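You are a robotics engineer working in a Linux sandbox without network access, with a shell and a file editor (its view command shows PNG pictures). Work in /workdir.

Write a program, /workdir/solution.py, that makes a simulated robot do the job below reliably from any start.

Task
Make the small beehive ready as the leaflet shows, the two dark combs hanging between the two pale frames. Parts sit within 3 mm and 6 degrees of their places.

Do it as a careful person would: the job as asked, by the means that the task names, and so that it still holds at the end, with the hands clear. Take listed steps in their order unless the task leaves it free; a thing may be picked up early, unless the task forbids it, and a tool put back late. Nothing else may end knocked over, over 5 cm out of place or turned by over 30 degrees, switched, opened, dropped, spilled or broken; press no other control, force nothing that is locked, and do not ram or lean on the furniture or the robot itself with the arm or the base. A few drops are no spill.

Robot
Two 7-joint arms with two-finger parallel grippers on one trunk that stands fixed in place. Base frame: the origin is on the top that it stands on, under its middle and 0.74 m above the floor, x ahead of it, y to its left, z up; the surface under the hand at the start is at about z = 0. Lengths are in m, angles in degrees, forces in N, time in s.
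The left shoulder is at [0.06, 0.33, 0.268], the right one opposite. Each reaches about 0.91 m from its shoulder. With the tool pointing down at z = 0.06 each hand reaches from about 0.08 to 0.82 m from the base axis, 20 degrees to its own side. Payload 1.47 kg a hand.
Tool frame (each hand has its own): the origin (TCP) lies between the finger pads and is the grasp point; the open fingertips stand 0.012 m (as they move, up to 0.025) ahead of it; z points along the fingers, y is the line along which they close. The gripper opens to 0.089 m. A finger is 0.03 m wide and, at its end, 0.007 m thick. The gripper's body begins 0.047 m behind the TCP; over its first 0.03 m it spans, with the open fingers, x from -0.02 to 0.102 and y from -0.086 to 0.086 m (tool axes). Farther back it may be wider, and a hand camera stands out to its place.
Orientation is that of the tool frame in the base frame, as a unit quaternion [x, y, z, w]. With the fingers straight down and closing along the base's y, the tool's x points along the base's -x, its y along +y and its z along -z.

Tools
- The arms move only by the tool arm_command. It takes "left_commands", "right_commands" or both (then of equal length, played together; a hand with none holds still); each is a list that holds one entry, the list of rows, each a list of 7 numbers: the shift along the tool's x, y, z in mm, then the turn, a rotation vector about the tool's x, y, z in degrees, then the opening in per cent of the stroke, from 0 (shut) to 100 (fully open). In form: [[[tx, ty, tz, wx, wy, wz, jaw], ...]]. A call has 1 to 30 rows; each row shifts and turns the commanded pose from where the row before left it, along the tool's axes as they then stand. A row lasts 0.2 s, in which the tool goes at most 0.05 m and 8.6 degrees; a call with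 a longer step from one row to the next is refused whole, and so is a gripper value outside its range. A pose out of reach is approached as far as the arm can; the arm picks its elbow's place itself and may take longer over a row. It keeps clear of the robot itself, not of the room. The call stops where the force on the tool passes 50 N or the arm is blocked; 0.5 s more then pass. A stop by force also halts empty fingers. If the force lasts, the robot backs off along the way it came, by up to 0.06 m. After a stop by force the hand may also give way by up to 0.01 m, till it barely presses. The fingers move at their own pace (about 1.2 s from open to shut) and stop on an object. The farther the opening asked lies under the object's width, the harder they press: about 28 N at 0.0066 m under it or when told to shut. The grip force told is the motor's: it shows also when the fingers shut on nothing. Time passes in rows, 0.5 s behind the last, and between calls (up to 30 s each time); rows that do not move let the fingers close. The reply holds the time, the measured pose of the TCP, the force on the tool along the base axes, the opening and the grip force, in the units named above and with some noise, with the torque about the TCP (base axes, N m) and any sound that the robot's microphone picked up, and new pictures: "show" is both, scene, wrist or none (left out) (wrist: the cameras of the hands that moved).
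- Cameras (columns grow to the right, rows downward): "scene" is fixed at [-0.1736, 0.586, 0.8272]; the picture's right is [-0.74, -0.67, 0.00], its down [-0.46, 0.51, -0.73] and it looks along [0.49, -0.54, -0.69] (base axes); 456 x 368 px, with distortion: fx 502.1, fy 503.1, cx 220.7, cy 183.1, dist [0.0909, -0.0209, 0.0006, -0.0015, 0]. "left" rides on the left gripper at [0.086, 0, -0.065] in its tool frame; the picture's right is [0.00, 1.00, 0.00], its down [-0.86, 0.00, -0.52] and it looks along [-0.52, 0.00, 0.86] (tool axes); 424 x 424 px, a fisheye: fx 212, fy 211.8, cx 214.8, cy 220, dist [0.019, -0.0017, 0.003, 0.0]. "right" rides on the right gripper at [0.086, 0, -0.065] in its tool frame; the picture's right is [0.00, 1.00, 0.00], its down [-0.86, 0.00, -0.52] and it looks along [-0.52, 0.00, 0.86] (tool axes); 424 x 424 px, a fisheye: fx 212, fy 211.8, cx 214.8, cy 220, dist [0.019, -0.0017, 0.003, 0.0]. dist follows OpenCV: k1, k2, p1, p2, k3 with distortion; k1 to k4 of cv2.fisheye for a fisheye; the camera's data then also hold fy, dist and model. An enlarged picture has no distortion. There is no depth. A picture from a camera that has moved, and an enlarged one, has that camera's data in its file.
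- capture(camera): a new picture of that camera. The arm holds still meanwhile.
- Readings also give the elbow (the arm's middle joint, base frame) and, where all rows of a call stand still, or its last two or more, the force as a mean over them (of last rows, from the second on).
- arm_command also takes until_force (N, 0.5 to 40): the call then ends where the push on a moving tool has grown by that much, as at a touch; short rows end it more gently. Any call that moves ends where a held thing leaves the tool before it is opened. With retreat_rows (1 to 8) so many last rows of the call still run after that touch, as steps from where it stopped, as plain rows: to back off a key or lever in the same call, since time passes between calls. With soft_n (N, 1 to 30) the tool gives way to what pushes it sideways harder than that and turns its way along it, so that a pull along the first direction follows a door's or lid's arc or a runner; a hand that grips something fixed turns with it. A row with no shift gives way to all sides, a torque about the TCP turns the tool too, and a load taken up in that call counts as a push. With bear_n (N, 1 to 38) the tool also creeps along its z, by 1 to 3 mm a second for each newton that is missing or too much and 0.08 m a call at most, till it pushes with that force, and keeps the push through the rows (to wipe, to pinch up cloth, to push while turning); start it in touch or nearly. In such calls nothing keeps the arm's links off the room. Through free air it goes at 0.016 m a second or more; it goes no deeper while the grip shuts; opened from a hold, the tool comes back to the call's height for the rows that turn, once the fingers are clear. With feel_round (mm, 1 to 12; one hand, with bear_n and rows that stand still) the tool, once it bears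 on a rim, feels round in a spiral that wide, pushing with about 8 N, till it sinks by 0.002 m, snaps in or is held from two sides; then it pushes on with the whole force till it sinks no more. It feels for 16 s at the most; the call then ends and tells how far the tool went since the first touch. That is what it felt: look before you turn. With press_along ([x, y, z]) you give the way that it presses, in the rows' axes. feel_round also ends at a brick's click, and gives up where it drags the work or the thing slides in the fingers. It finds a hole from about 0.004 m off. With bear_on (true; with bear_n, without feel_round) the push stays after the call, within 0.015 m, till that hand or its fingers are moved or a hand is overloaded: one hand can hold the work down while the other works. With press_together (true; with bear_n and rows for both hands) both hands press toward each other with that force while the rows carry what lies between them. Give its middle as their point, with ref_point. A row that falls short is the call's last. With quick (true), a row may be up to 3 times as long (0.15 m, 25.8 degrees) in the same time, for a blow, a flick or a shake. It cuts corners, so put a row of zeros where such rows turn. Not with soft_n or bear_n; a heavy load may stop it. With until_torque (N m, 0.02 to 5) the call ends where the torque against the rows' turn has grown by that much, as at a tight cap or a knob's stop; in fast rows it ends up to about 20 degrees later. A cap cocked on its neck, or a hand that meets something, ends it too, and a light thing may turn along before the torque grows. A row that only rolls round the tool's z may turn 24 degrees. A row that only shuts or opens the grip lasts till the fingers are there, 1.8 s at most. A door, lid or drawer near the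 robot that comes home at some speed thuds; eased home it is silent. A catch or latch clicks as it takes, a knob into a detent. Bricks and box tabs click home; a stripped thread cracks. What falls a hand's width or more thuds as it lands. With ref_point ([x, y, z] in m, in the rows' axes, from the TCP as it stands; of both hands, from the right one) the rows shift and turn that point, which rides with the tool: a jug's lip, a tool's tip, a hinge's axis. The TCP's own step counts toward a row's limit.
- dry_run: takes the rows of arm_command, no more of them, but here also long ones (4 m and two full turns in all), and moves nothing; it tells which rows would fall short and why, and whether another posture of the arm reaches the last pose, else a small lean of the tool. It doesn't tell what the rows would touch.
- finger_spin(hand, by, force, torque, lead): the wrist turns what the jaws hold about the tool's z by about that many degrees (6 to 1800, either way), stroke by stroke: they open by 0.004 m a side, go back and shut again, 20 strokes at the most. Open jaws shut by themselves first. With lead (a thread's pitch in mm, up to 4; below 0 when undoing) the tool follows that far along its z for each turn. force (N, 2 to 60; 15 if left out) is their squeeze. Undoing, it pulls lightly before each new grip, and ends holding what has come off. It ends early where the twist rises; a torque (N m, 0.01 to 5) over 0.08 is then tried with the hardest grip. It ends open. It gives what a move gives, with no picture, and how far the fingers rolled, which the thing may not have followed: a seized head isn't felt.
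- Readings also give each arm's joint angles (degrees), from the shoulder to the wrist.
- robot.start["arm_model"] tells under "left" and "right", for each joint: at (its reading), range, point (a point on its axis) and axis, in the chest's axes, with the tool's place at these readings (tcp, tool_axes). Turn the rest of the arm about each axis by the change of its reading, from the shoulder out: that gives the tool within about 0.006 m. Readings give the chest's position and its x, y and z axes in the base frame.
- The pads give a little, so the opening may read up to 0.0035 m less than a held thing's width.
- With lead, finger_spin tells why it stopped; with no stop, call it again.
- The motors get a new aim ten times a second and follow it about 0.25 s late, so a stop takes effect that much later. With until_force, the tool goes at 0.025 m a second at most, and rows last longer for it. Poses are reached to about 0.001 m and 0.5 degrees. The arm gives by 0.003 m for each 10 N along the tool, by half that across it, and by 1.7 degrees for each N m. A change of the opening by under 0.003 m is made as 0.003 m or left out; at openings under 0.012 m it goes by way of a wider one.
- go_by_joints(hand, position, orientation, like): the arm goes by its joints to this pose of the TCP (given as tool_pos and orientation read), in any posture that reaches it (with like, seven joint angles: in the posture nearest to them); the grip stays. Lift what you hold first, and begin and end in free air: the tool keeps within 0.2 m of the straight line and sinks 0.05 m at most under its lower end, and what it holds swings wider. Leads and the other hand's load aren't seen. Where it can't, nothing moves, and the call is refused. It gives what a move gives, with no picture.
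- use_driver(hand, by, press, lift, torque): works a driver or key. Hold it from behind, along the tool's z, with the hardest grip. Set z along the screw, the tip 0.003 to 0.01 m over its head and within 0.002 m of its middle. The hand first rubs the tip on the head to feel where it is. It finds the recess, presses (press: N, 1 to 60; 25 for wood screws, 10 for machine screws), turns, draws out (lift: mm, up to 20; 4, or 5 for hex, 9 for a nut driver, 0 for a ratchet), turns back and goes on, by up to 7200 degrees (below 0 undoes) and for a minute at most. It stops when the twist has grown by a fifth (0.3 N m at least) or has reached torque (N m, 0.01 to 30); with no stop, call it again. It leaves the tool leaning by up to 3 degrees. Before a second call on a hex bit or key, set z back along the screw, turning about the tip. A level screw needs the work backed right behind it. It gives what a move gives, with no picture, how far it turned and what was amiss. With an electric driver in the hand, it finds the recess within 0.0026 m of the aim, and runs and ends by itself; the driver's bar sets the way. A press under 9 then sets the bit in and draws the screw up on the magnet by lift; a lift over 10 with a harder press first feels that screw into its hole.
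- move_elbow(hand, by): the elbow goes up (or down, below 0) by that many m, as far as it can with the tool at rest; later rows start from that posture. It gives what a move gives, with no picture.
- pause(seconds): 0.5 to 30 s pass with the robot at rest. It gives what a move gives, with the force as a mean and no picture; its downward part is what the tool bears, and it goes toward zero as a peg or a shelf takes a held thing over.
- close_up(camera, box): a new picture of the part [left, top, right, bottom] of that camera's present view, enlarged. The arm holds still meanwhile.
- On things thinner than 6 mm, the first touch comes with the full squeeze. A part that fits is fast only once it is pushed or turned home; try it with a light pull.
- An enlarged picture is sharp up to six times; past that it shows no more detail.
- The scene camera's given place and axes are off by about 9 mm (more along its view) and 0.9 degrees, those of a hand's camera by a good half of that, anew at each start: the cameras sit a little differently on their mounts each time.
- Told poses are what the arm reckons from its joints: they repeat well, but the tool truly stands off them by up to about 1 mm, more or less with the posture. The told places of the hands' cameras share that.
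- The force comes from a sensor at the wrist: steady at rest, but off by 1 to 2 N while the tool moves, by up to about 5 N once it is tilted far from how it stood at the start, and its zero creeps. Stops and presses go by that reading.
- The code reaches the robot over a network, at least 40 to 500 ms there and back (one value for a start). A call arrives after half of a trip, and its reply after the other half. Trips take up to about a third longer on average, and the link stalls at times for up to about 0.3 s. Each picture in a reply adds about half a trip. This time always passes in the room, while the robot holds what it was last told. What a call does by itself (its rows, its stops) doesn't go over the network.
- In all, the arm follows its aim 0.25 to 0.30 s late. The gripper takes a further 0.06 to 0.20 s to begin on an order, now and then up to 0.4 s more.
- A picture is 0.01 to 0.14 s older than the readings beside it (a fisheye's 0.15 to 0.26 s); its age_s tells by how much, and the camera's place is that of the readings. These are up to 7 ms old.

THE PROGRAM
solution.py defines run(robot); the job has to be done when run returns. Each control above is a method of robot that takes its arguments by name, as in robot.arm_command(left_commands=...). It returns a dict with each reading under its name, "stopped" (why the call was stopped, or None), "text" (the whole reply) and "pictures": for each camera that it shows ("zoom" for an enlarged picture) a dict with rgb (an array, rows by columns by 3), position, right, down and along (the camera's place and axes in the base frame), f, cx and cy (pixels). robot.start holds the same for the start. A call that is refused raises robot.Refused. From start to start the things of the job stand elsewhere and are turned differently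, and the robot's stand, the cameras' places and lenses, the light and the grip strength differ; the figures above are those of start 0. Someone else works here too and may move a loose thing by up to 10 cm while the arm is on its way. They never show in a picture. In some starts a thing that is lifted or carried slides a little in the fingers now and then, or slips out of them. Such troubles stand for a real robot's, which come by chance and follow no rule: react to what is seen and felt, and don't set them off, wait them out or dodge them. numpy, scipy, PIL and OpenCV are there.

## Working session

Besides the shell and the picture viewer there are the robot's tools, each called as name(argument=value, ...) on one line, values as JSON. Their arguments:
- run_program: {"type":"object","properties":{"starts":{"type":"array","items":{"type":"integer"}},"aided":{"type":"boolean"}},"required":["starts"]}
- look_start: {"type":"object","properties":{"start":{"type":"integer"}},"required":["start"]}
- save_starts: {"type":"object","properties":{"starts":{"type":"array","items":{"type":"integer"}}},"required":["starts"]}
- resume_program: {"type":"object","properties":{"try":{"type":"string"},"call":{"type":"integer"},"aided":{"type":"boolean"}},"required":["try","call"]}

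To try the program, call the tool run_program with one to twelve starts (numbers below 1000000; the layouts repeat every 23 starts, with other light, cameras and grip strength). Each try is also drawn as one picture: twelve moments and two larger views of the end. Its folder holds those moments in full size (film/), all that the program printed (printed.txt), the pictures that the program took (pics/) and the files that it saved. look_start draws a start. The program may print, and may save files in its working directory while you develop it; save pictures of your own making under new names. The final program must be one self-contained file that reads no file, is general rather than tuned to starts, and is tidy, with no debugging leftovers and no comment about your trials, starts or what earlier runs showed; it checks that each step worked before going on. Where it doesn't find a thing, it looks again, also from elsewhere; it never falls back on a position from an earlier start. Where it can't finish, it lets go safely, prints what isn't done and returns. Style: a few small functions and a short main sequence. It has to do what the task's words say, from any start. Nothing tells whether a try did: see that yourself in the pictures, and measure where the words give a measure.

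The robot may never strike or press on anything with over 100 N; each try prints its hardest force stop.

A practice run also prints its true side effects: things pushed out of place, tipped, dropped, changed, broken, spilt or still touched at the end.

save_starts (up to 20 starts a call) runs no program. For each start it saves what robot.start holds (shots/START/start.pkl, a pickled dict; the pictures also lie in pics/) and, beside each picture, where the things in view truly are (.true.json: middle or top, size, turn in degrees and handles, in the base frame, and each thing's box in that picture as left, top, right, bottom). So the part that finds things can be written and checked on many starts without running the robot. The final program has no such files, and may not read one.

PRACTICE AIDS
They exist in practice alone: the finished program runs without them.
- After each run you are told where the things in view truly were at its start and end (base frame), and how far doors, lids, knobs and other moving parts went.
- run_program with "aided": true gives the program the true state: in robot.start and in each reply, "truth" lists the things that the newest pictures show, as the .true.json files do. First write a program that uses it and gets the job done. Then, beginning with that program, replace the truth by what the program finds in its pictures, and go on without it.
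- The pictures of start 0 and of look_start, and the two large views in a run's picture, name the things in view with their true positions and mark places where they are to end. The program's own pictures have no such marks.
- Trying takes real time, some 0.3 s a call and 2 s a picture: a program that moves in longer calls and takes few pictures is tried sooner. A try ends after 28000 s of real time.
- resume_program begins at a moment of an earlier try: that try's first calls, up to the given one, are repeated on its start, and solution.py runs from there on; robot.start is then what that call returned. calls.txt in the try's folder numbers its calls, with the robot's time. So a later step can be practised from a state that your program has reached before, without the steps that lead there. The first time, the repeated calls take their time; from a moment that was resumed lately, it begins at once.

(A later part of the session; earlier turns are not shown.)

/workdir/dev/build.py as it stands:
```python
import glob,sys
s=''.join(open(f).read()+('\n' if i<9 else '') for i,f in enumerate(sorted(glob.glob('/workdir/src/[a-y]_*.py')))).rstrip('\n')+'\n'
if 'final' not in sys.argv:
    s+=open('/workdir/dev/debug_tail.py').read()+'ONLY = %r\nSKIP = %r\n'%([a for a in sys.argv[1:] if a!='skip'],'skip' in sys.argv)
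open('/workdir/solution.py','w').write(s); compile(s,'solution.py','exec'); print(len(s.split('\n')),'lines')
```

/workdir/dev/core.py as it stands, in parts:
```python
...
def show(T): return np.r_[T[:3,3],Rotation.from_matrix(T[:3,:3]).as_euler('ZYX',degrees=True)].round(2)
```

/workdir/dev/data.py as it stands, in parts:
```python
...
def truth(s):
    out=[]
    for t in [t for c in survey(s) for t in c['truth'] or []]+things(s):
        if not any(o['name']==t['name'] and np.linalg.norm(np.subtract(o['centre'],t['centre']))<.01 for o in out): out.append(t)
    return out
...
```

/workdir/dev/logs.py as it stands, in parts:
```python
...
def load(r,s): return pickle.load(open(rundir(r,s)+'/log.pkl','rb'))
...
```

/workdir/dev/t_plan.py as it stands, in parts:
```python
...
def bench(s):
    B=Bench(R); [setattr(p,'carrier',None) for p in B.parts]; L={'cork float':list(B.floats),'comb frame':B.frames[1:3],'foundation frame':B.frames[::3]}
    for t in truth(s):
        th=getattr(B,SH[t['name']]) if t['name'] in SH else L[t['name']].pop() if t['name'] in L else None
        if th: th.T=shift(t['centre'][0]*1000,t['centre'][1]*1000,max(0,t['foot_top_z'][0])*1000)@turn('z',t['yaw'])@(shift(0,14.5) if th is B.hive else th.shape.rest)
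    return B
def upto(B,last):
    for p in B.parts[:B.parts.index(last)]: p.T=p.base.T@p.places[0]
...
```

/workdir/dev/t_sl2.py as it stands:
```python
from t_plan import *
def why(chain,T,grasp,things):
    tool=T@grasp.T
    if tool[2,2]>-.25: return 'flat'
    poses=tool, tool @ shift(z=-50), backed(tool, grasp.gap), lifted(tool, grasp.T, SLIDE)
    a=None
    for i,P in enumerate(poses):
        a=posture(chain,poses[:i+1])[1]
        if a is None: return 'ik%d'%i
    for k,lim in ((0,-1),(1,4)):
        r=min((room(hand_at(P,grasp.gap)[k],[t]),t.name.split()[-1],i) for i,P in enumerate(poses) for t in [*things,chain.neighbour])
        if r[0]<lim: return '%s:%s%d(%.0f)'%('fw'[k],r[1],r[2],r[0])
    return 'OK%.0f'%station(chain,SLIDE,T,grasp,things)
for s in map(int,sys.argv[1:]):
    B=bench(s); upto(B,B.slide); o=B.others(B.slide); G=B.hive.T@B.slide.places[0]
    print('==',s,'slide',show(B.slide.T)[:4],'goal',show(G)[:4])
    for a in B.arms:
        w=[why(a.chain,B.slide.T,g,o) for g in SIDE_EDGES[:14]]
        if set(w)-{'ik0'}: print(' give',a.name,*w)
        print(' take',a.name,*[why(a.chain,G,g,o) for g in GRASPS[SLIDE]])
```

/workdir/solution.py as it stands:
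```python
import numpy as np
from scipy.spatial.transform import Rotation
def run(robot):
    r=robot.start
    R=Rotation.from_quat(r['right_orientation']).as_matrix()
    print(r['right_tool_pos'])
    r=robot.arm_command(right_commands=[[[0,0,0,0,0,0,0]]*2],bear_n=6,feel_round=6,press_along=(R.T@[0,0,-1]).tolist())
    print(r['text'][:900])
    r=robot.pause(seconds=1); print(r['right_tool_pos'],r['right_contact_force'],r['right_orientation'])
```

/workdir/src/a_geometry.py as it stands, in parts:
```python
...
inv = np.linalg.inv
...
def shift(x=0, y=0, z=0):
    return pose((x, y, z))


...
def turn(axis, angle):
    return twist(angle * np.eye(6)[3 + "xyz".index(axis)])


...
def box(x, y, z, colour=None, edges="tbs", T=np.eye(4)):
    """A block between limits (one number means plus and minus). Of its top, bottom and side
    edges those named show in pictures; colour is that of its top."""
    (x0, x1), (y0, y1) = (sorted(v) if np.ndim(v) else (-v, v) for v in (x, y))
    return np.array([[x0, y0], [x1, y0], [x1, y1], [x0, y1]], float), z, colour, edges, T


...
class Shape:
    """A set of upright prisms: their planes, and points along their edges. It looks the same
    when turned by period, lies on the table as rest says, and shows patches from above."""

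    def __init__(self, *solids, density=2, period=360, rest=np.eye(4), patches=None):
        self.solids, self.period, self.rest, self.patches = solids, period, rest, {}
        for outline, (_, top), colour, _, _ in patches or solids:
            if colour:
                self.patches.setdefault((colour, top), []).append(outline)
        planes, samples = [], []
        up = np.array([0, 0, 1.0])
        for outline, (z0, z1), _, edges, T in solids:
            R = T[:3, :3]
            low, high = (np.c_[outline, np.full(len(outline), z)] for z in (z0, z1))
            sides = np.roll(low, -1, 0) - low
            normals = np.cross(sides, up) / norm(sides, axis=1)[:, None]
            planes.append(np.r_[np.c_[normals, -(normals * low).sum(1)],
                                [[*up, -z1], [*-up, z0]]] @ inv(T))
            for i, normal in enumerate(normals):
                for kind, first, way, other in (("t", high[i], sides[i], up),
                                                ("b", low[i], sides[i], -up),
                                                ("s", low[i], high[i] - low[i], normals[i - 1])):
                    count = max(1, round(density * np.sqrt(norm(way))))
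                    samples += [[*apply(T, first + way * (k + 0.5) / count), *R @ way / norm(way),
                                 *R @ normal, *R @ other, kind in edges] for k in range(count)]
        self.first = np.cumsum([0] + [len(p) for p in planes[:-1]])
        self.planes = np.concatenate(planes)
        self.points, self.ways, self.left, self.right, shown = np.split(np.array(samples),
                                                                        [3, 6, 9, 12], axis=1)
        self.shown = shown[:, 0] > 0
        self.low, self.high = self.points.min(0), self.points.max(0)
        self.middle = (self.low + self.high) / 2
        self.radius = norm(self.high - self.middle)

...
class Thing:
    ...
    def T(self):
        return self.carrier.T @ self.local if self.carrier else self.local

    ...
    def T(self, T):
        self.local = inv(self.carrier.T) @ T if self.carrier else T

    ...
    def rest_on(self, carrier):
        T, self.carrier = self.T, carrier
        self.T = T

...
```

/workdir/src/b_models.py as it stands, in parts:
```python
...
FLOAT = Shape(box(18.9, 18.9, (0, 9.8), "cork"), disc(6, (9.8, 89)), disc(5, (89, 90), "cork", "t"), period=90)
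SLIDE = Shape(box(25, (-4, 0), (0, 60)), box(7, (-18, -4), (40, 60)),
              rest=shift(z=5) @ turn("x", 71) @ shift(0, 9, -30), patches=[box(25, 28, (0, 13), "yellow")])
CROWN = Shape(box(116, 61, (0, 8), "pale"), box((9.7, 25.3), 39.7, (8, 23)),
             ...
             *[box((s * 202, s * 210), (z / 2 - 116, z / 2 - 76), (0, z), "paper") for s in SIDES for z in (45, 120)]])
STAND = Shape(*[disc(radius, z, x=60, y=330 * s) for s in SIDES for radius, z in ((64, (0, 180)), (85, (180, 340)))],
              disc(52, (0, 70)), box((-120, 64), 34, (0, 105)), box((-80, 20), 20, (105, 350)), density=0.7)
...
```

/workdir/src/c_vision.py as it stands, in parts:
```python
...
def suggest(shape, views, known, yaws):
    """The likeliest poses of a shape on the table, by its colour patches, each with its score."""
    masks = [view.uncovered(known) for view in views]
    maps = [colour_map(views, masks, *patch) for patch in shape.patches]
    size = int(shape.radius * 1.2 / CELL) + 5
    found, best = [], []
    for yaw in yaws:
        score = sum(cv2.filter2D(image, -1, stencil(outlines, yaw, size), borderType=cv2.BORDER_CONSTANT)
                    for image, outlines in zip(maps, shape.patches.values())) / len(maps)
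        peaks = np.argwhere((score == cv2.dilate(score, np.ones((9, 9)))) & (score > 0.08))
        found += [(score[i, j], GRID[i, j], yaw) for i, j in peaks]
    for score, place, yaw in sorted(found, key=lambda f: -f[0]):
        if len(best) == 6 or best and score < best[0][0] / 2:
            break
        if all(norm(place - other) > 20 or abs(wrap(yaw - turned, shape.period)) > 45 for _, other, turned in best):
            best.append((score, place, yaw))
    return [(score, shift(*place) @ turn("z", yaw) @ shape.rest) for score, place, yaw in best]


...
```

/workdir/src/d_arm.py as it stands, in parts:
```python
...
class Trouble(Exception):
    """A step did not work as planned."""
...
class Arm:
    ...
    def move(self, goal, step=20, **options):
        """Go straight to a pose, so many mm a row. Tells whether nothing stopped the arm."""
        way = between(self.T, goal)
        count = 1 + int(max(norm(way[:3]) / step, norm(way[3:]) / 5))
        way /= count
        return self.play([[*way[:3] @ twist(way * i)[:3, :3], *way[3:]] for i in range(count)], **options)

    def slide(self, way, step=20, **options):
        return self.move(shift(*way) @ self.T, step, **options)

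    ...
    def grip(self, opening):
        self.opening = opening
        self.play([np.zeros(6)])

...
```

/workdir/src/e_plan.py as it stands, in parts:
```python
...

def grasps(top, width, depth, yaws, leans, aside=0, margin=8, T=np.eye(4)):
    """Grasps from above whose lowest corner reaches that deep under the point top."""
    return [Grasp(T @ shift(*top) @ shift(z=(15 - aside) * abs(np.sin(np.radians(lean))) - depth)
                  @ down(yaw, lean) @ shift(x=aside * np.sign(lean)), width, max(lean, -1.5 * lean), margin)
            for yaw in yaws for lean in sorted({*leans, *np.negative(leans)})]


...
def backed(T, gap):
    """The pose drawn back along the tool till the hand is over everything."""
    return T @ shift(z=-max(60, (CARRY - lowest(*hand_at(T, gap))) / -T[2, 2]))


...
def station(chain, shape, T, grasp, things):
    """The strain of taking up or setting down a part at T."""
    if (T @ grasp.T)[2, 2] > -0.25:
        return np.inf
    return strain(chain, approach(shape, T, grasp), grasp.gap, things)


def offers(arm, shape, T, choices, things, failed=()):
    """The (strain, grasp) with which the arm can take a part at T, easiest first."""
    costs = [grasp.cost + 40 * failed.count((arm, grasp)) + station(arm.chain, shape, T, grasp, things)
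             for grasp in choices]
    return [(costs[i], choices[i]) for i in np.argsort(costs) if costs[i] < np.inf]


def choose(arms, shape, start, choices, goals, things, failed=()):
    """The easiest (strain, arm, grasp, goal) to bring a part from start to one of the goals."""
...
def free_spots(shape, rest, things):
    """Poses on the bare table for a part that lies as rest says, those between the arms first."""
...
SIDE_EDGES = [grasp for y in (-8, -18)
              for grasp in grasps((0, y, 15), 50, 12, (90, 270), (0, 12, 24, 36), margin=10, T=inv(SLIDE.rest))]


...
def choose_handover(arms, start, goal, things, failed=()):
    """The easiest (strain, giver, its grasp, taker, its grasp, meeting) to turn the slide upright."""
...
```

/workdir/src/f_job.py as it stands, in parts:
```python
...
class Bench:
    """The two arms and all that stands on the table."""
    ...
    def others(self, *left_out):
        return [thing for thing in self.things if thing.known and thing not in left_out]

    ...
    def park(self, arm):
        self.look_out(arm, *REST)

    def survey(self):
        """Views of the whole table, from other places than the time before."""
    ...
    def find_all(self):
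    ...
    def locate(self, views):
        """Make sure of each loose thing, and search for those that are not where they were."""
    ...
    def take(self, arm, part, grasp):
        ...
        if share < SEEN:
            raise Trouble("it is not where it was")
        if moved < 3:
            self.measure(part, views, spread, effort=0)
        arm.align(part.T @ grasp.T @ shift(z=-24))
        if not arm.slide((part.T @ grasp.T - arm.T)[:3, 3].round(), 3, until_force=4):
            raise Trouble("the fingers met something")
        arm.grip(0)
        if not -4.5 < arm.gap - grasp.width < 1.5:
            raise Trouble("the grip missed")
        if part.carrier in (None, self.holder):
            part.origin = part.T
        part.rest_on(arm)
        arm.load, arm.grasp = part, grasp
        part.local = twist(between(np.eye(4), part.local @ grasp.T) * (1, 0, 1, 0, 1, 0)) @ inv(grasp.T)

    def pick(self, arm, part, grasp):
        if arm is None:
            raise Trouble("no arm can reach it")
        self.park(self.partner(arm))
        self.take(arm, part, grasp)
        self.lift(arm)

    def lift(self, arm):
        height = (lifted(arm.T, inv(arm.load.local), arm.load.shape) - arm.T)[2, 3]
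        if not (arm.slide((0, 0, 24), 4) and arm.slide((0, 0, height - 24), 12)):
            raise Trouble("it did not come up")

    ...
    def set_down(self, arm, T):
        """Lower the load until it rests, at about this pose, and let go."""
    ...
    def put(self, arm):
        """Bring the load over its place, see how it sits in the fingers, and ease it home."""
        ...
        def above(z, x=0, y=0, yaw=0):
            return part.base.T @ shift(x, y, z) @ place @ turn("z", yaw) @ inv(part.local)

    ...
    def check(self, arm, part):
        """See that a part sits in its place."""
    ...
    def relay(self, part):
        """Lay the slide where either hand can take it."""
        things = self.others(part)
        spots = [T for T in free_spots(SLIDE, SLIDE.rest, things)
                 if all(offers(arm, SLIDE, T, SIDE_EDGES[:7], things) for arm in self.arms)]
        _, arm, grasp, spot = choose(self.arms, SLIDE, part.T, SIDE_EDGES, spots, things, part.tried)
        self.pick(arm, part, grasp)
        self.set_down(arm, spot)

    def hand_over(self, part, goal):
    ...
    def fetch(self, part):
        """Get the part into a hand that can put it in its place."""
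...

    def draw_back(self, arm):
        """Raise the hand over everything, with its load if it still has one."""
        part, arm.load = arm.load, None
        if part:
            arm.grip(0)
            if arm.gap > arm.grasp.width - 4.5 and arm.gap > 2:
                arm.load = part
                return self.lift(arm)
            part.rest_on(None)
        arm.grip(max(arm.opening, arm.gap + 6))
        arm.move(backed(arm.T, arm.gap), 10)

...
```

View /workdir/pics/a.png

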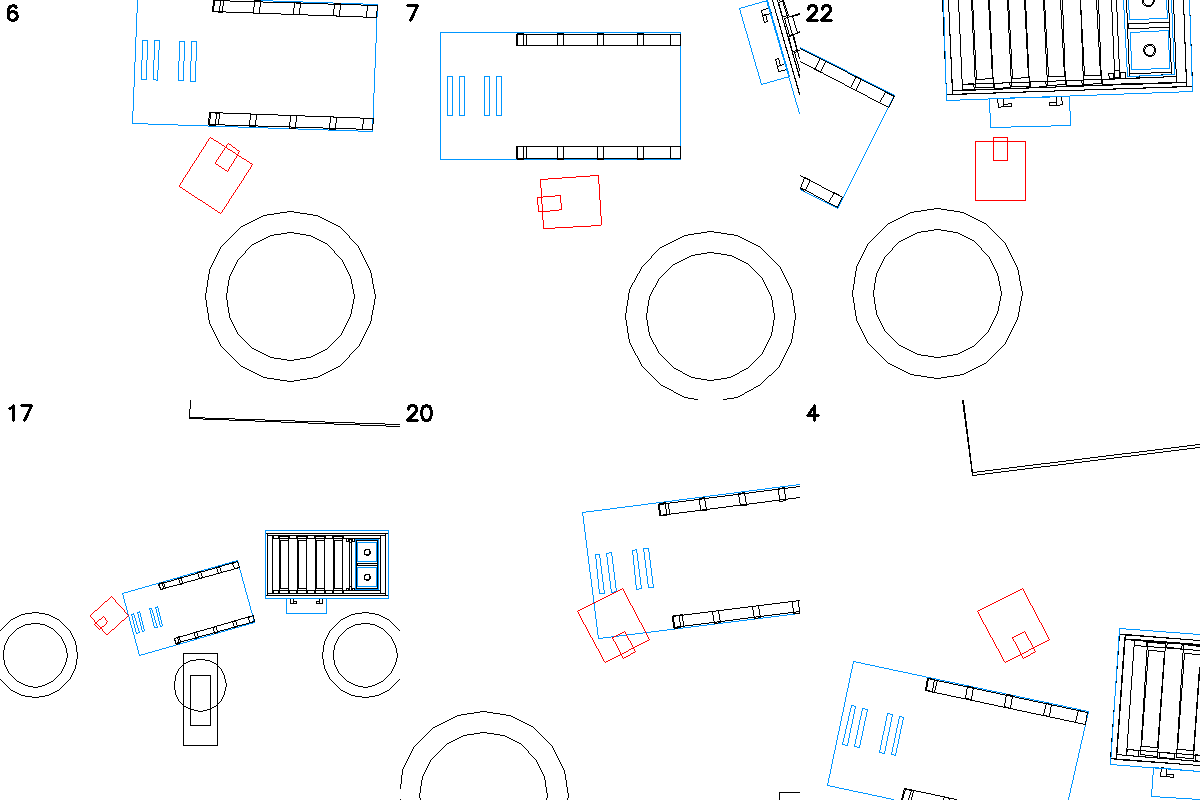

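```bash
cd /workdir; python3 - <<'E'
def sub(f,a,b,n=1):
    s=open('src/'+f).read(); assert s.count(a)>=1,(f,a); open('src/'+f,'w').write(s.replace(a,b) if n==0 else s.replace(a,b,n))
sub('a_geometry.py','lies on the table as rest says, and shows patches from above.','lies in one of the poses rests, and shows patches from above.')
sub('a_geometry.py','rest=np.eye(4), patches=None):\n        self.solids, self.period, self.rest, self.patches = solids, period, rest, {}','rests=(np.eye(4),), patches=None):\n        self.solids, self.period, self.rests, self.patches = solids, period, rests, {}')
sub('b_models.py','''SLIDE = Shape(box(25, (-4, 0), (0, 60)), box(7, (-18, -4), (40, 60)),
              rest=shift(z=5) @ turn("x", 71) @ shift(0, 9, -30), patches=[box(25, 28, (0, 13), "yellow")])''',
'''ON_KNOB = shift(z=5) @ turn("x", 71) @ shift(0, 9, -30)
ON_LEDGE = shift(z=17) @ turn("x", 88) @ shift(z=-30)
SLIDE = Shape(box(25, (-4, 0), (0, 60)), box(7, (-18, -4), (40, 60)),
              rests=(ON_KNOB, ON_LEDGE), patches=[box(25, 28, (0, 13), "yellow")])''')
sub('b_models.py','(85, (180, 340))','(75, (180, 340))')
sub('c_vision.py','return [(score, shift(*place) @ turn("z", yaw) @ shape.rest) for score, place, yaw in best]','return [(score, shift(*place) @ turn("z", yaw) @ rest) for score, place, yaw in best for rest in shape.rests]')
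sub('e_plan.py','''margin=10, T=inv(SLIDE.rest))]
''','''margin=10, T=inv(ON_KNOB))]
# Good enough to lay the slide elsewhere: askew, by its ends, or with the very fingertips.
MAKESHIFTS = [*grasps((0, -8, 15), 50, 14, (68, 112, 248, 292), (0, 12), margin=24, T=inv(ON_KNOB)),
              *grasps((0, 0, 15), 62.6, 15, (0, 180), (0, 12, 24), aside=7, margin=10, T=inv(ON_KNOB)),
              *grasps((0, -8, 17), 50, 4, (90, 270), (0,), margin=10, T=inv(ON_LEDGE))]
''')
sub('f_job.py','free_spots(SLIDE, SLIDE.rest, things)','free_spots(SLIDE, ON_KNOB, things)')
sub('f_job.py','''        _, arm, grasp, spot = choose(self.arms, SLIDE, part.T, SIDE_EDGES, spots, things, part.tried)
        self.pick(arm, part, grasp)
        self.set_down(arm, spot)
''','''        _, arm, grasp, spot = min((choose(self.arms, SLIDE, part.T, choices, spots, things, part.tried, extra)
                                   for choices, extra in ((SIDE_EDGES, 0), (MAKESHIFTS, 40))), key=lambda way: way[0])
        self.pick(arm, part, grasp)
        self.set_down(arm, spot)
        self.locate(self.survey())
''')
sub('f_job.py','''        _, arm, grasp, spot = min((choose(self.arms, SLIDE, part.T, choices, spots, things, part.tried, extra)
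                                   for choices, extra in ((SIDE_EDGES, 0), (MAKESHIFTS, 40))), key=lambda way: way[0])
''','''        _, arm, grasp, spot = choose(self.arms, SLIDE, part.T, SIDE_EDGES + MAKESHIFTS, spots, things, part.tried)
''')
sub('e_plan.py','def grasps(top, width, depth, yaws, leans, aside=0, margin=8, T=np.eye(4)):','def grasps(top, width, depth, yaws, leans, aside=0, margin=8, cost=0, T=np.eye(4)):')
sub('e_plan.py','width, max(lean, -1.5 * lean), margin)','width, cost + max(lean, -1.5 * lean), margin)')
sub('e_plan.py','margin=24, T=','margin=24, cost=60, T=')
sub('e_plan.py','aside=7, margin=10, T=','aside=7, margin=10, cost=50, T=')
sub('e_plan.py','(0,), margin=10, T=','(0,), margin=10, cost=80, T=')
sub('f_job.py','if not -4.5 < arm.gap - grasp.width < 1.5:','if not grasp.width - 4.5 < arm.gap < grasp.gap - 2.5:')
E
cd dev; sed -i 's/th.shape.rest)/th.shape.rests[s==20 and th is B.slide])/; s/max(0,t\[.foot_top_z.\]\[0\])\*1000)/max(0,t["foot_top_z"][0])*1000*(th is not B.slide))/' t_plan.py
cat > t_rel.py <<'E'
from t_plan import *
print([t for t in truth(20) if 'slide' in t['name']])
for s in map(int,sys.argv[1:]):
    B=bench(s); upto(B,B.slide); p=B.slide; things=B.others(p); G=B.hive.T@p.places[0]; t0=time.time()
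    c,g,*_=choose_handover(B.arms,p.T,G,things); print(s,'direct %.0f'%c,'%.0fs'%(time.time()-t0),end=' ')
    spots = [T for T in free_spots(SLIDE, ON_KNOB, things) if all(offers(arm, SLIDE, T, SIDE_EDGES[:7], things) for arm in B.arms)]
    print(len(spots),'%.0fs'%(time.time()-t0),end=' ')
    A=SIDE_EDGES + MAKESHIFTS
    c,arm,grasp,spot=choose(B.arms, SLIDE, p.T, A, spots, things); print('relay %.0f'%c,'%.0fs'%(time.time()-t0),end=' ')
    if arm:
        print(arm.name,A.index(grasp),show(spot)[:4].round(),end=' '); c,g,*_=choose_handover(B.arms,spot,G,things); print('then %.0f'%c,g and g.name,end='')
    print(flush=True)
E
(OMP_NUM_THREADS=1 python3 t_rel.py 4 6 7 15 > /tmp/a.txt 2>&1 &) ; OMP_NUM_THREADS=1 python3 t_rel.py 17 20 21 22; tail -n +2 /tmp/a.txt
```

```text
[{'name': 'entrance slide', 'centre': [0.229, 0.199, 0.008], 'size': [0.05, 0.018, 0.06], 'yaw': -62.0, 'tilt': 87, 'foot_top_z': [-0.002, 0.019]}]
17 direct 170 1s 32 4s relay 77 5s left 24 [370.  31.   4.   0.] then 109 left
20 direct inf 1s 25 4s relay 128 5s left 33 [491. -30.   4. -90.] then 59 left
21 direct inf 0s 13 3s relay 19 3s left 17 [310.  91.   4.   0.] then 98 right
22 direct inf 1s 13 4s relay inf 5s 
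4 direct 138 1s 20 4s relay 52 5s left 9 [461.  60.   4. -90.] then 86 right
6 direct inf 1s 30 4s relay 132 5s left 32 [339.   0.   4.  90.] then 63 right
7 direct inf 0s 10 3s relay 156 4s left 42 [ 280. -361.    4.  180.] then 68 left
```

```bash
cd /workdir/dev; cat > t_sl3.py <<'E'
import sys; A=sys.argv[1:]; sys.argv=sys.argv[:1]
from t_sl2 import *
for s in map(int,A):
    B=bench(s); upto(B,B.slide); o=B.others(B.slide)
    for a in B.arms: print(a.name,*['%d:%s'%(i,why(a.chain,B.slide.T,g,o)) for i,g in enumerate(MAKESHIFTS)])
E
OMP_NUM_THREADS=1 python3 t_sl3.py 22 6
```

```text
left 0:f:hive1(-4) 1:w:comb0(-11) 2:ik0 3:f:hive1(-4) 4:w:hive0(-12) 5:f:stand2(-35) 6:ik0 7:w:stand2(-42) 8:f:hive1(-3) 9:f:stand2(-35) 10:w:hive0(4) 11:f:hive1(-4) 12:f:hive1(-14) 13:f:hive1(-10) 14:f:stand2(-14) 15:f:stand2(-37) 16:f:stand2(-36) 17:f:stand2(-36) 18:f:stand2(-37) 19:f:stand2(-14) 20:f:hive1(-10) 21:f:hive1(-14) 22:ik0 23:ik0
right 0:f:hive1(-4) 1:f:arm2(-5) 2:f:arm2(-61) 3:f:arm3(-32) 4:f:arm2(-45) 5:f:arm2(-93) 6:f:arm2(-70) 7:f:arm3(-15) 8:f:hive1(-3) 9:f:arm2(-93) 10:f:arm2(-45) 11:f:arm3(-32) 12:f:arm3(-39) 13:f:arm3(-53) 14:f:arm2(-59) 15:f:arm2(-95) 16:ik0 17:ik1 18:f:arm2(-95) 19:f:arm2(-59) 20:f:arm3(-53) 21:f:arm3(-39) 22:f:arm2(-93) 23:f:arm2(-96)
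left 0:f:holder0(-18) 1:f:stand2(-18) 2:f:stand3(-18) 3:f:holder0(-12) 4:OK67 5:f:stand2(-26) 6:f:stand3(-18) 7:f:stand2(-18) 8:f:stand3(-16) 9:f:stand2(-26) 10:w:holder0(3) 11:f:holder0(-2) 12:ik0 13:ik0 14:f:holder0(-9) 15:f:holder0(-11) 16:ik0 17:f:holder0(-13) 18:f:holder0(-13) 19:f:holder0(-9) 20:ik0 21:ik0 22:f:stand2(-28) 23:f:stand2(-28)
right 0:f:arm3(-72) 1:ik0 2:ik0 3:ik0 4:ik0 5:ik0 6:ik0 7:ik0 8:f:arm3(-72) 9:ik0 10:ik0 11:ik0 12:f:arm2(-102) 13:f:arm2(-73) 14:ik0 15:ik0 16:ik0 17:ik0 18:ik0 19:ik0 20:f:arm2(-64) 21:f:arm2(-101) 22:ik0 23:ik0
```

```bash
cd /workdir; python3 - <<'E'
def sub(f,a,b,n=1):
    s=open('src/'+f).read(); assert s.count(a)>=1,(f,a); open('src/'+f,'w').write(s.replace(a,b) if n==0 else s.replace(a,b,n))
sub('e_plan.py','''MAKESHIFTS = [*grasps((0, -8, 15), 50, 14, (68, 112, 248, 292), (0, 12), margin=24, cost=60, T=inv(ON_KNOB)),''',
'''MAKESHIFTS = [*[grasp for skew in (-30, -15, 15, 30) for grasp in grasps(
                  (0, -6, 15), 50, 14, (90 + skew, 270 + skew), (0, 6, 12),
                  margin=9 + 0.7 * abs(skew), cost=2 * abs(skew), T=inv(ON_KNOB))],''')
E
cd dev; (OMP_NUM_THREADS=1 python3 t_rel.py 6 7 > /tmp/a.txt 2>&1 &) ; OMP_NUM_THREADS=1 python3 t_rel.py 22 | tail -n +2;  OMP_NUM_THREADS=1 python3 t_sl3.py 22 | head -1; tail -n +2 /tmp/a.txt
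```

```text
22 direct inf 1s 13 4s relay 117 5s left 55 [520. 181.   4.   0.] then 85 right
left 0:f:hive0(-6) 1:w:comb0(-13) 2:w:comb0(-15) 3:w:stand2(-16) 4:ik0 5:ik0 6:w:stand2(-72) 7:w:stand2(-44) 8:w:stand3(-35) 9:f:hive0(-6) 10:f:hive0(-2) 11:w:comb0(-14) 12:w:comb0(-13) 13:w:stand2(-17) 14:ik0 15:ik0 16:w:stand2(-62) 17:w:stand2(-44) 18:w:stand3(-35) 19:w:stand3(-24) 20:w:hive0(-14) 21:w:frame0(-14) 22:w:frame0(-15) 23:f:stand2(-4) 24:f:stand2(-30) 25:f:stand2(-30) 26:f:stand2(-5) 27:OK79 28:w:hive0(-5) 29:w:hive0(-10) 30:f:hive1(-5) 31:f:hive1(-2) 32:f:stand2(-2) 33:f:stand2(-24) 34:f:stand2(-42) 35:f:stand2(-42) 36:f:stand2(-24) 37:f:stand2(-2) 38:f:hive1(-2) 39:f:hive1(-5) 40:f:hive1(-14) 41:f:hive1(-10) 42:f:stand2(-14) 43:f:stand2(-37) 44:f:stand2(-36) 45:f:stand2(-36) 46:f:stand2(-37) 47:f:stand2(-14) 48:f:hive1(-10) 49:f:hive1(-14) 50:ik0 51:ik0
6 direct inf 1s 30 4s relay 111 6s left 50 [339.   0.   4.  90.] then 63 right
```

```bash
cd /workdir; python3 - <<'E'
s=open('src/f_job.py').read()
a=s.index('    def draw_back(self, arm):')
s=s[:a]+'''    def draw_back(self):
        """Raise the hands over everything, each with its load if it still has one."""
        for arm in sorted(self.arms, key=lambda arm: arm.load is not None):
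            part, arm.load = arm.load, None
            if part and arm.gap > max(2, arm.grasp.width - 4.5):
                arm.load = part
                self.lift(arm)
            elif part or arm.T[2, 3] < 350:
                if part:
                    part.rest_on(None)
                arm.grip(max(arm.opening, arm.gap + 6))
                arm.move(backed(arm.T, arm.gap), 10)

    def put_aside(self, arm):
        """Set the load down where it came from, or else on the bare table."""
        shape, things = arm.load.shape, self.others(arm.load)
        for T in (arm.load.origin, *free_spots(shape, shape.rests[0], things), *free_spots(shape, np.eye(4), things)):
            if station(arm.chain, shape, T, arm.grasp, things) < np.inf:
                return self.set_down(arm, T)
        raise Trouble("there is no room to set it down")

    def recover(self, trouble):
        """Get ready for a new attempt."""
        self.draw_back()
        for arm in self.arms:
            if arm.load and arm.grasp not in GRASPS[arm.load.shape]:
                self.put_aside(arm)
        if not isinstance(trouble, Slid):
            self.locate(self.survey())

    def install(self, part):
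        last = None
        for _ in range(6):
            try:
                if last:
                    self.recover(last)
                if part.carrier not in self.arms:
                    self.fetch(part)
                arm = part.carrier
                self.put(arm)
                return self.check(arm, part)
            except Trouble as trouble:
                print(f"{part.name}: {trouble}")
                last = trouble
        raise last

    def finish(self):
        """Let go of everything and take the hands away."""
        with suppress(Trouble):
            self.draw_back()
        for arm in sorted(self.arms, key=lambda arm: arm.load is None):
            with suppress(Trouble):
                if arm.load:
                    self.put_aside(arm)
                self.park(arm)


def run(robot):
    bench = Bench(robot)
    waiting = list(bench.parts)
    try:
        bench.find_all()
        while waiting:
            bench.install(waiting[0])
            waiting.pop(0)
    except Trouble as trouble:
        print(f"Stopped: {trouble}. Not done:", ", ".join(part.name for part in waiting))
    bench.finish()
'''
open('src/f_job.py','w').write(s)
E
cd dev; python3 build.py skip
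```

```text
1429 lines
```

run_program(starts=[4,6,7,15,17,20,21,22], aided=true)

```text
start 4: the program ran to its end; ended at 796 s after 509 calls; force stops 0; side effects: none; picture: runs/022_start4/film.png
truly, at the start (base frame, m): hive box middle [0.276, 0.152, 0.06], turned -94.0 degrees; foundation frame middle [0.234, 0.372, 0.062], turned -102.0 degrees; comb frame middle [0.251, 0.451, 0.062], turned -102.0 degrees; comb frame middle [0.226, 0.333, 0.062], turned -102.0 degrees; foundation frame middle [0.243, 0.411, 0.062], turned -102.0 degrees; queen excluder middle [0.26, 0.498, 0.061], turned -102.0 degrees; entrance slide middle [0.368, 0.374, 0.005], turned -62.0 degrees; feeder trough middle [0.327, 0.651, 0.049], turned -79.0 degrees; cork float middle [0.455, 0.128, 0.045], turned 20.0 degrees; cork float middle [0.511, 0.504, 0.045], turned 10.0 degrees; crown board middle [0.146, -0.117, 0.012], turned -82.0 degrees; queen cage middle [0.435, -0.328, 0.027], turned -106.0 degrees; feed bung middle [0.31, -0.421, 0.01], turned 58.0 degrees; hive roof middle [0.396, -0.155, 0.029], turned -87.0 degrees; leaflet middle [0.641, 0.219, 0.133], turned -83.0 degrees
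truly, at the end (base frame, m): hive box middle [0.277, 0.152, 0.06], turned -94.0 degrees; foundation frame middle [0.289, 0.127, 0.066], turned -94.0 degrees; comb frame middle [0.293, 0.163, 0.066], turned 86.0 degrees; comb frame middle [0.295, 0.199, 0.066], turned -94.0 degrees; foundation frame middle [0.297, 0.235, 0.066], turned -95.0 degrees; queen excluder middle [0.287, 0.103, 0.061], turned -94.0 degrees; entrance slide middle [0.216, 0.196, 0.042], turned -94.0 degrees; feeder trough middle [0.285, 0.069, 0.061], turned 86.0 degrees; cork float middle [0.259, 0.071, 0.061], turned -4.0 degrees; cork float middle [0.309, 0.066, 0.061], turned -94.0 degrees; crown board middle [0.291, 0.15, 0.124], turned -94.0 degrees; queen cage middle [0.293, 0.181, 0.106], turned 10.0 degrees; feed bung middle [0.285, 0.069, 0.123], turned 52.0 degrees; hive roof middle [0.291, 0.15, 0.135], turned 86.0 degrees; cherry jar middle [0.215, -0.99, 0.041], turned -10.0 degrees; boiler thermometer middle [0.34, -1.03, 0.102], turned -90.0 degrees

start 6: the program ran to its end; ended at 1270 s after 729 calls; force stops 0; side effects: none; picture: runs/022_start6/film.png
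truly, at the start (base frame, m): hive box middle [0.217, 0.088, 0.06], turned -103.0 degrees; foundation frame middle [0.291, 0.305, 0.062], turned -92.0 degrees; comb frame middle [0.294, 0.385, 0.062], turned -92.0 degrees; comb frame middle [0.29, 0.265, 0.062], turned -92.0 degrees; foundation frame middle [0.293, 0.345, 0.062], turned -92.0 degrees; queen excluder middle [0.295, 0.433, 0.061], turned -92.0 degrees; entrance slide middle [0.183, 0.403, 0.005], turned 57.0 degrees; feeder trough middle [0.209, 0.593, 0.049], turned 175.0 degrees; cork float middle [0.419, 0.119, 0.045], turned -28.0 degrees; cork float middle [0.35, 0.534, 0.045], turned -101.0 degrees; crown board middle [0.291, -0.19, 0.012], turned -91.0 degrees; queen cage middle [0.266, -0.419, 0.027], turned -60.0 degrees; hive roof middle [0.453, -0.215, 0.029], turned 90.0 degrees; leaflet middle [0.665, 0.116, 0.133], turned -91.0 degrees; frame holder middle [0.293, 0.365, 0.051], turned -92.0 degrees
truly, at the end (base frame, m): hive box middle [0.217, 0.088, 0.06], turned -103.0 degrees; foundation frame middle [0.25, 0.167, 0.066], turned -103.0 degrees; comb frame middle [0.233, 0.099, 0.066], turned -104.0 degrees; comb frame middle [0.241, 0.133, 0.066], turned -103.0 degrees; foundation frame middle [0.226, 0.063, 0.066], turned -104.0 degrees; queen excluder middle [0.22, 0.038, 0.061], turned -103.0 degrees; entrance slide middle [0.183, 0.403, 0.005], turned 57.0 degrees; feeder trough middle [0.212, 0.006, 0.061], turned 77.0 degrees; cork float middle [0.235, 0.001, 0.061], turned -103.0 degrees; cork float middle [0.188, 0.012, 0.061], turned -14.0 degrees; crown board middle [0.231, 0.086, 0.124], turned -103.0 degrees; queen cage middle [0.239, 0.116, 0.106], turned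 54.0 degrees; feed bung middle [0.212, 0.007, 0.123], turned 125.0 degrees; hive roof middle [0.231, 0.085, 0.135], turned -104.0 degrees; cherry jar middle [0.265, -1.04, 0.041], turned -10.0 degrees
entrance slide: the left arm refused to move: it found no way there; nothing moved
entrance slide: the left arm refused to move: it found no way there; nothing moved
entrance slide: the left arm refused to move: it found no way there; nothing moved
entrance slide: the left arm refused to move: it found no way there; nothing moved
entrance slide: the left arm refused to move: it found no way there; nothing moved
entrance slide: the left arm refused to move: it found no way there; nothing moved

start 7: the program ran to its end; ended at 614 s after 387 calls; force stops 0; side effects: none; picture: runs/022_start7/film.png
truly, at the start (base frame, m): hive box middle [0.314, 0.2, 0.06], turned -164.0 degrees; foundation frame middle [0.28, 0.42, 0.062], turned -90.0 degrees; comb frame middle [0.28, 0.5, 0.062], turned -90.0 degrees; comb frame middle [0.28, 0.38, 0.062], turned -90.0 degrees; foundation frame middle [0.28, 0.46, 0.062], turned -90.0 degrees; queen excluder middle [0.28, 0.548, 0.061], turned -90.0 degrees; entrance slide middle [0.174, 0.472, 0.005], turned -176.0 degrees; feeder trough middle [0.412, 0.416, 0.049], turned -11.0 degrees; cork float middle [0.484, 0.596, 0.045], turned 93.0 degrees; cork float middle [0.502, 0.367, 0.045], turned -124.0 degrees; crown board middle [0.271, -0.065, 0.012], turned -91.0 degrees; queen cage middle [0.054, 0.079, 0.027], turned -138.0 degrees; feed bung middle [0.365, -0.347, 0.01], turned -174.0 degrees; hive roof middle [0.47, -0.11, 0.029], turned -103.0 degrees; honey crock middle [0.68, -0.25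, 0.05], turned -90.0 degrees; leaflet middle [0.672, 0.304, 0.133], turned -83.0 degrees
truly, at the end (base frame, m): hive box middle [0.311, 0.205, 0.06], turned -166.0 degrees; foundation frame middle [0.28, 0.42, 0.062], turned -90.0 degrees; comb frame middle [0.28, 0.5, 0.062], turned -90.0 degrees; comb frame middle [0.28, 0.38, 0.062], turned -90.0 degrees; foundation frame middle [0.28, 0.46, 0.062], turned -90.0 degrees; queen excluder middle [0.269, 0.18, 0.061], turned 14.0 degrees; entrance slide middle [0.174, 0.472, 0.005], turned -176.0 degrees; feeder trough middle [0.237, 0.173, 0.061], turned -166.0 degrees; cork float middle [0.534, 0.473, 0.033], turned 113.0 degrees; cork float middle [0.242, 0.148, 0.061], turned -77.0 degrees; crown board middle [0.271, -0.065, 0.012], turned -91.0 degrees; queen cage middle [0.054, 0.079, 0.027], turned -138.0 degrees; feed bung middle [0.365, -0.347, 0.01], turned -174.0 degrees; hive roof middle [0.47, -0.11, 0.029], turned -103.0 degrees; cherry jar middle [0.265, -0.94, 0.041], turned -10.0 degrees; boiler thermometer middle [0.39, -0.98, 0.102], turned -90.0 degrees
float: it slipped out of the fingers
float: it is not to be seen
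float: it is not to be seen
float: it is not where it was
float: it is not where it was
float: it is not where it was
Stopped: it is not where it was. Not done: float, pale frame, comb, comb, pale frame, entrance slide, crown board, feed bung, queen cage, roof

start 15: the program ran to its end; ended at 1148 s after 697 calls; force stops 0; side effects: none; picture: runs/022_start15/film.png
truly, at the start (base frame, m): hive box middle [0.261, -0.145, 0.06], turned -10.0 degrees; foundation frame middle [0.258, 0.06, 0.062], turned -85.0 degrees; comb frame middle [0.251, 0.14, 0.062], turned -85.0 degrees; comb frame middle [0.261, 0.021, 0.062], turned -85.0 degrees; foundation frame middle [0.255, 0.1, 0.062], turned -85.0 degrees; queen excluder middle [0.247, 0.188, 0.061], turned -85.0 degrees; entrance slide middle [0.217, 0.322, 0.005], turned -85.0 degrees; feeder trough middle [0.393, 0.041, 0.049], turned -171.0 degrees; cork float middle [0.067, 0.124, 0.045], turned 75.0 degrees; cork float middle [0.392, 0.261, 0.045], turned -87.0 degrees; crown board middle [0.218, -0.439, 0.012], turned -88.0 degrees; queen cage middle [0.244, -0.65, 0.027], turned 4.0 degrees; feed bung middle [0.017, -0.526, 0.01], turned -41.0 degrees; hive roof middle [0.422, -0.513, 0.029], turned 77.0 degrees; leaflet middle [0.586, -0.06, 0.133], turned -79.0 degrees; frame holder middle [0.253, 0.12, 0.051], turned -85.0 degrees
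truly, at the end (base frame, m): hive box middle [0.261, -0.145, 0.06], turned -10.0 degrees; foundation frame middle [0.286, -0.134, 0.066], turned 170.0 degrees; comb frame middle [0.216, -0.123, 0.066], turned -10.0 degrees; comb frame middle [0.252, -0.129, 0.066], turned -10.0 degrees; foundation frame middle [0.18, -0.115, 0.066], turned 170.0 degrees; queen excluder middle [0.31, -0.138, 0.061], turned -10.0 degrees; entrance slide middle [0.451, -0.038, 0.009], turned 99.0 degrees; feeder trough middle [0.344, -0.145, 0.061], turned 170.0 degrees; cork float middle [0.34, -0.171, 0.061], turned -10.0 degrees; cork float middle [0.348, -0.12, 0.061], turned -100.0 degrees; crown board middle [0.239, -0.441, 0.012], turned -85.0 degrees; queen cage middle [0.244, -0.65, 0.027], turned 4.0 degrees; feed bung middle [0.017, -0.526, 0.01], turned -41.0 degrees; hive roof middle [0.422, -0.513, 0.029], turned 77.0 degrees; cage holder middle [0.232, -0.595, 0.025], turned -90.0 degrees; honey crock middle [0.63, -0.6, 0.05], turned -90.0 degrees
entrance slide: the left arm refused to move: it found no way there; nothing moved
entrance slide: the right arm refused to move: it found no way there; nothing moved
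entrance slide: the right arm refused to move: it found no way there; nothing moved
entrance slide: the right arm refused to move: it found no way there; nothing moved
entrance slide: it slipped out of the fingers
entrance slide: the grip missed
crown board: the left arm has no free way
crown board: the right arm refused to move: it found no way there; nothing moved
crown board: the right arm refused to move: it found no way there; nothing moved
crown board: the right arm refused to move: it found no way there; nothing moved
crown board: the right arm refused to move: it found no way there; nothing moved
crown board: the right arm refused to move: it found no way there; nothing moved
Stopped: the right arm refused to move: it found no way there; nothing moved. Not done: crown board, feed bung, queen cage, roof

start 17: the program ran to its end; ended at 604 s after 286 calls; force stops 0; side effects: none; picture: runs/022_start17/film.png
truly, at the start (base frame, m): hive box middle [0.226, -0.253, 0.06], turned -90.0 degrees; foundation frame middle [0.171, -0.035, 0.062], turned -74.0 degrees; comb frame middle [0.149, 0.042, 0.062], turned -74.0 degrees; comb frame middle [0.182, -0.073, 0.062], turned -74.0 degrees; foundation frame middle [0.16, 0.004, 0.062], turned -74.0 degrees; queen excluder middle [0.135, 0.088, 0.061], turned -74.0 degrees; entrance slide middle [0.137, 0.183, 0.005], turned -138.0 degrees; feeder trough middle [0.445, -0.258, 0.049], turned 126.0 degrees; cork float middle [0.41, -0.085, 0.045], turned -148.0 degrees; cork float middle [0.319, 0.093, 0.045], turned 50.0 degrees; crown board middle [0.174, -0.48, 0.012], turned -172.0 degrees; queen cage middle [0.155, -0.616, 0.027], turned -17.0 degrees; feed bung middle [0.264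, -0.767, 0.01], turned -128.0 degrees; hive roof middle [0.42, -0.596, 0.029], turned 84.0 degrees; cage holder middle [0.232, -0.695, 0.025], turned -90.0 degrees; leaflet middle [0.621, -0.192, 0.133], turned -92.0 degrees
truly, at the end (base frame, m): hive box middle [0.226, -0.253, 0.06], turned -90.0 degrees; foundation frame middle [0.171, -0.035, 0.062], turned -74.0 degrees; comb frame middle [0.149, 0.042, 0.062], turned -74.0 degrees; comb frame middle [0.182, -0.073, 0.062], turned -74.0 degrees; foundation frame middle [0.16, 0.004, 0.062], turned -74.0 degrees; queen excluder middle [0.137, 0.087, 0.061], turned -74.0 degrees; entrance slide middle [0.137, 0.183, 0.005], turned -138.0 degrees; feeder trough middle [0.445, -0.258, 0.049], turned 126.0 degrees; cork float middle [0.41, -0.085, 0.045], turned -148.0 degrees; cork float middle [0.319, 0.093, 0.045], turned 50.0 degrees; crown board middle [0.174, -0.48, 0.012], turned -172.0 degrees; queen cage middle [0.155, -0.616, 0.027], turned -17.0 degrees; feed bung middle [0.264, -0.767, 0.01], turned -128.0 degrees; hive roof middle [0.42, -0.596, 0.029], turned 84.0 degrees; cage holder middle [0.232, -0.695, 0.025], turned -90.0 degrees
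queen excluder: the right arm refused to move: it found no way there; nothing moved
queen excluder: the right arm refused to move: it found no way there; nothing moved
queen excluder: the right arm refused to move: it found no way there; nothing moved
queen excluder: the right arm refused to move: it found no way there; nothing moved
queen excluder: the right arm refused to move: it found no way there; nothing moved
queen excluder: the right arm refused to move: it found no way there; nothing moved
Stopped: the right arm refused to move: it found no way there; nothing moved. Not done: queen excluder, feeder trough, float, float, pale frame, comb, comb, pale frame, entrance slide, crown board, feed bung, queen cage, roof

start 20: the program ran to its end; ended at 550 s after 295 calls; force stops 0; side effects: none; picture: runs/022_start20/film.png
truly, at the start (base frame, m): hive box middle [0.22, -0.161, 0.06], turned -171.0 degrees; foundation frame middle [0.303, 0.045, 0.062], turned -83.0 degrees; comb frame middle [0.294, 0.124, 0.062], turned -83.0 degrees; comb frame middle [0.308, 0.005, 0.062], turned -83.0 degrees; foundation frame middle [0.298, 0.085, 0.062], turned -83.0 degrees; queen excluder middle [0.288, 0.172, 0.061], turned -83.0 degrees; entrance slide middle [0.229, 0.199, 0.008], turned -62.0 degrees; feeder trough middle [0.47, -0.007, 0.049], turned -32.0 degrees; cork float middle [0.425, 0.126, 0.045], turned -76.0 degrees; cork float middle [0.157, 0.04, 0.045], turned 88.0 degrees; crown board middle [0.286, -0.408, 0.012], turned -86.0 degrees; queen cage middle [0.384, -0.701, 0.027], turned 141.0 degrees; feed bung middle [0.097, -0.522, 0.01], turned 66.0 degrees; hive roof middle [0.51, -0.51, 0.029], turned -97.0 degrees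; frame holder middle [0.296, 0.104, 0.051], turned -83.0 degrees; leaflet middle [0.668, -0.105, 0.133], turned -87.0 degrees
truly, at the end (base frame, m): hive box middle [0.22, -0.161, 0.06], turned -171.0 degrees; foundation frame middle [0.303, 0.045, 0.062], turned -83.0 degrees; comb frame middle [0.294, 0.124, 0.062], turned -83.0 degrees; comb frame middle [0.308, 0.005, 0.062], turned -83.0 degrees; foundation frame middle [0.298, 0.085, 0.062], turned -83.0 degrees; queen excluder middle [0.289, 0.173, 0.061], turned -83.0 degrees; entrance slide middle [0.229, 0.199, 0.008], turned -62.0 degrees; feeder trough middle [0.47, -0.007, 0.049], turned -32.0 degrees; cork float middle [0.425, 0.126, 0.045], turned -76.0 degrees; cork float middle [0.157, 0.04, 0.045], turned 88.0 degrees; crown board middle [0.286, -0.408, 0.012], turned -86.0 degrees; queen cage middle [0.384, -0.701, 0.027], turned 141.0 degrees; feed bung middle [0.097, -0.522, 0.01], turned 66.0 degrees; hive roof middle [0.51, -0.51, 0.029], turned -97.0 degrees; cage holder middle [0.282, -0.645, 0.025], turned -90.0 degrees
queen excluder: the right arm refused to move: it found no way there; nothing moved
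queen excluder: the right arm refused to move: it found no way there; nothing moved
queen excluder: the right arm refused to move: it found no way there; nothing moved
queen excluder: the right arm refused to move: it found no way there; nothing moved
queen excluder: the right arm refused to move: it found no way there; nothing moved
queen excluder: the right arm refused to move: it found no way there; nothing moved
Stopped: the right arm refused to move: it found no way there; nothing moved. Not done: queen excluder, feeder trough, float, float, pale frame, comb, comb, pale frame, entrance slide, crown board, feed bung, queen cage, roof

start 21: the program ran to its end; ended at 1459 s after 806 calls; force stops 0; side effects: none; picture: runs/022_start21/film.png
truly, at the start (base frame, m): hive box middle [0.343, 0.213, 0.06], turned 161.0 degrees; foundation frame middle [0.366, 0.464, 0.062], turned -86.0 degrees; comb frame middle [0.361, 0.544, 0.062], turned -86.0 degrees; comb frame middle [0.369, 0.424, 0.062], turned -86.0 degrees; foundation frame middle [0.364, 0.504, 0.062], turned -86.0 degrees; queen excluder middle [0.358, 0.591, 0.061], turned -86.0 degrees; entrance slide middle [0.51, 0.545, 0.005], turned 154.0 degrees; feeder trough middle [0.586, 0.61, 0.049], turned -94.0 degrees; cork float middle [0.251, 0.443, 0.045], turned 13.0 degrees; cork float middle [0.158, 0.529, 0.045], turned -177.0 degrees; crown board middle [0.208, -0.071, 0.012], turned 171.0 degrees; queen cage middle [0.391, -0.307, 0.027], turned 13.0 degrees; feed bung middle [0.196, -0.322, 0.01], turned 150.0 degrees; hive roof middle [0.476, -0.089, 0.029], turned -84.0 degrees; leaflet middle [0.681, 0.302, 0.133], turned -84.0 degrees
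truly, at the end (base frame, m): hive box middle [0.342, 0.213, 0.06], turned 161.0 degrees; foundation frame middle [0.315, 0.206, 0.066], turned 161.0 degrees; comb frame middle [0.35, 0.195, 0.066], turned 161.0 degrees; comb frame middle [0.383, 0.183, 0.066], turned 161.0 degrees; foundation frame middle [0.435, 0.161, 0.124], turned 159.0 degrees; queen excluder middle [0.293, 0.215, 0.061], turned 161.0 degrees; entrance slide middle [0.51, 0.545, 0.005], turned 154.0 degrees; feeder trough middle [0.26, 0.226, 0.061], turned -19.0 degrees; cork float middle [0.269, 0.249, 0.061], turned -109.0 degrees; cork float middle [0.253, 0.203, 0.061], turned 72.0 degrees; crown board middle [0.208, -0.071, 0.012], turned 171.0 degrees; queen cage middle [0.391, -0.307, 0.027], turned 13.0 degrees; feed bung middle [0.196, -0.322, 0.01], turned 150.0 degrees; hive roof middle [0.476, -0.089, 0.029], turned -84.0 degrees; cherry jar middle [0.265, -0.94, 0.041], turned -10.0 degrees; boiler thermometer middle [0.39, -0.98, 0.102], turned -90.0 degrees
comb: it does not sit right
comb: it does not sit right
comb: it does not sit right
comb: it does not sit right
pale frame: it slipped out of the fingers
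pale frame: it is not where it was
pale frame: the grip missed
pale frame: it is not where it was
pale frame: it is not where it was
pale frame: it is not where it was
Stopped: it is not where it was. Not done: pale frame, entrance slide, crown board, feed bung, queen cage, roof

start 22: the program ran to its end; ended at 1380 s after 850 calls; force stops 0; side effects: none; picture: runs/022_start22/film.png
truly, at the start (base frame, m): hive box middle [0.311, 0.199, 0.06], turned -88.0 degrees; foundation frame middle [0.228, 0.454, 0.062], turned -117.0 degrees; comb frame middle [0.265, 0.526, 0.062], turned -117.0 degrees; comb frame middle [0.21, 0.419, 0.062], turned -117.0 degrees; foundation frame middle [0.247, 0.49, 0.062], turned -117.0 degrees; queen excluder middle [0.287, 0.568, 0.061], turned -117.0 degrees; entrance slide middle [0.185, 0.267, 0.005], turned 90.0 degrees; feeder trough middle [0.458, 0.456, 0.049], turned -97.0 degrees; cork float middle [0.489, 0.239, 0.045], turned -170.0 degrees; cork float middle [0.448, 0.568, 0.045], turned 162.0 degrees; crown board middle [0.192, -0.053, 0.012], turned -173.0 degrees; queen cage middle [0.374, -0.17, 0.027], turned 141.0 degrees; feed bung middle [0.286, -0.172, 0.01], turned 52.0 degrees; hive roof middle [0.508, -0.114, 0.029], turned 87.0 degrees; frame holder middle [0.256, 0.508, 0.051], turned -117.0 degrees
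truly, at the end (base frame, m): hive box middle [0.311, 0.199, 0.06], turned -88.0 degrees; foundation frame middle [0.322, 0.285, 0.066], turned -87.0 degrees; comb frame middle [0.326, 0.212, 0.066], turned -88.0 degrees; comb frame middle [0.324, 0.249, 0.066], turned -87.0 degrees; foundation frame middle [0.326, 0.177, 0.066], turned -88.0 degrees; queen excluder middle [0.329, 0.153, 0.061], turned 92.0 degrees; entrance slide middle [0.189, 0.266, 0.005], turned 105.0 degrees; feeder trough middle [0.329, 0.117, 0.061], turned 93.0 degrees; cork float middle [0.304, 0.116, 0.061], turned 93.0 degrees; cork float middle [0.357, 0.117, 0.061], turned -87.0 degrees; crown board middle [0.325, 0.2, 0.124], turned -87.0 degrees; queen cage middle [0.324, 0.23, 0.106], turned 55.0 degrees; feed bung middle [0.329, 0.119, 0.123], turned -37.0 degrees; hive roof middle [0.326, 0.198, 0.135], turned -88.0 degrees; cherry jar middle [0.265, -0.94, 0.041], turned -10.0 degrees; boiler thermometer middle [0.39, -0.98, 0.102], turned -90.0 degrees
comb: it does not sit right
comb: it does not sit right
comb: it does not sit right
entrance slide: the left arm refused to move: it found no way there; nothing moved
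entrance slide: the left arm refused to move: it found no way there; nothing moved
entrance slide: the left arm refused to move: it found no way there; nothing moved
entrance slide: no arm can reach it
entrance slide: no arm can reach it
entrance slide: no arm can reach it
```

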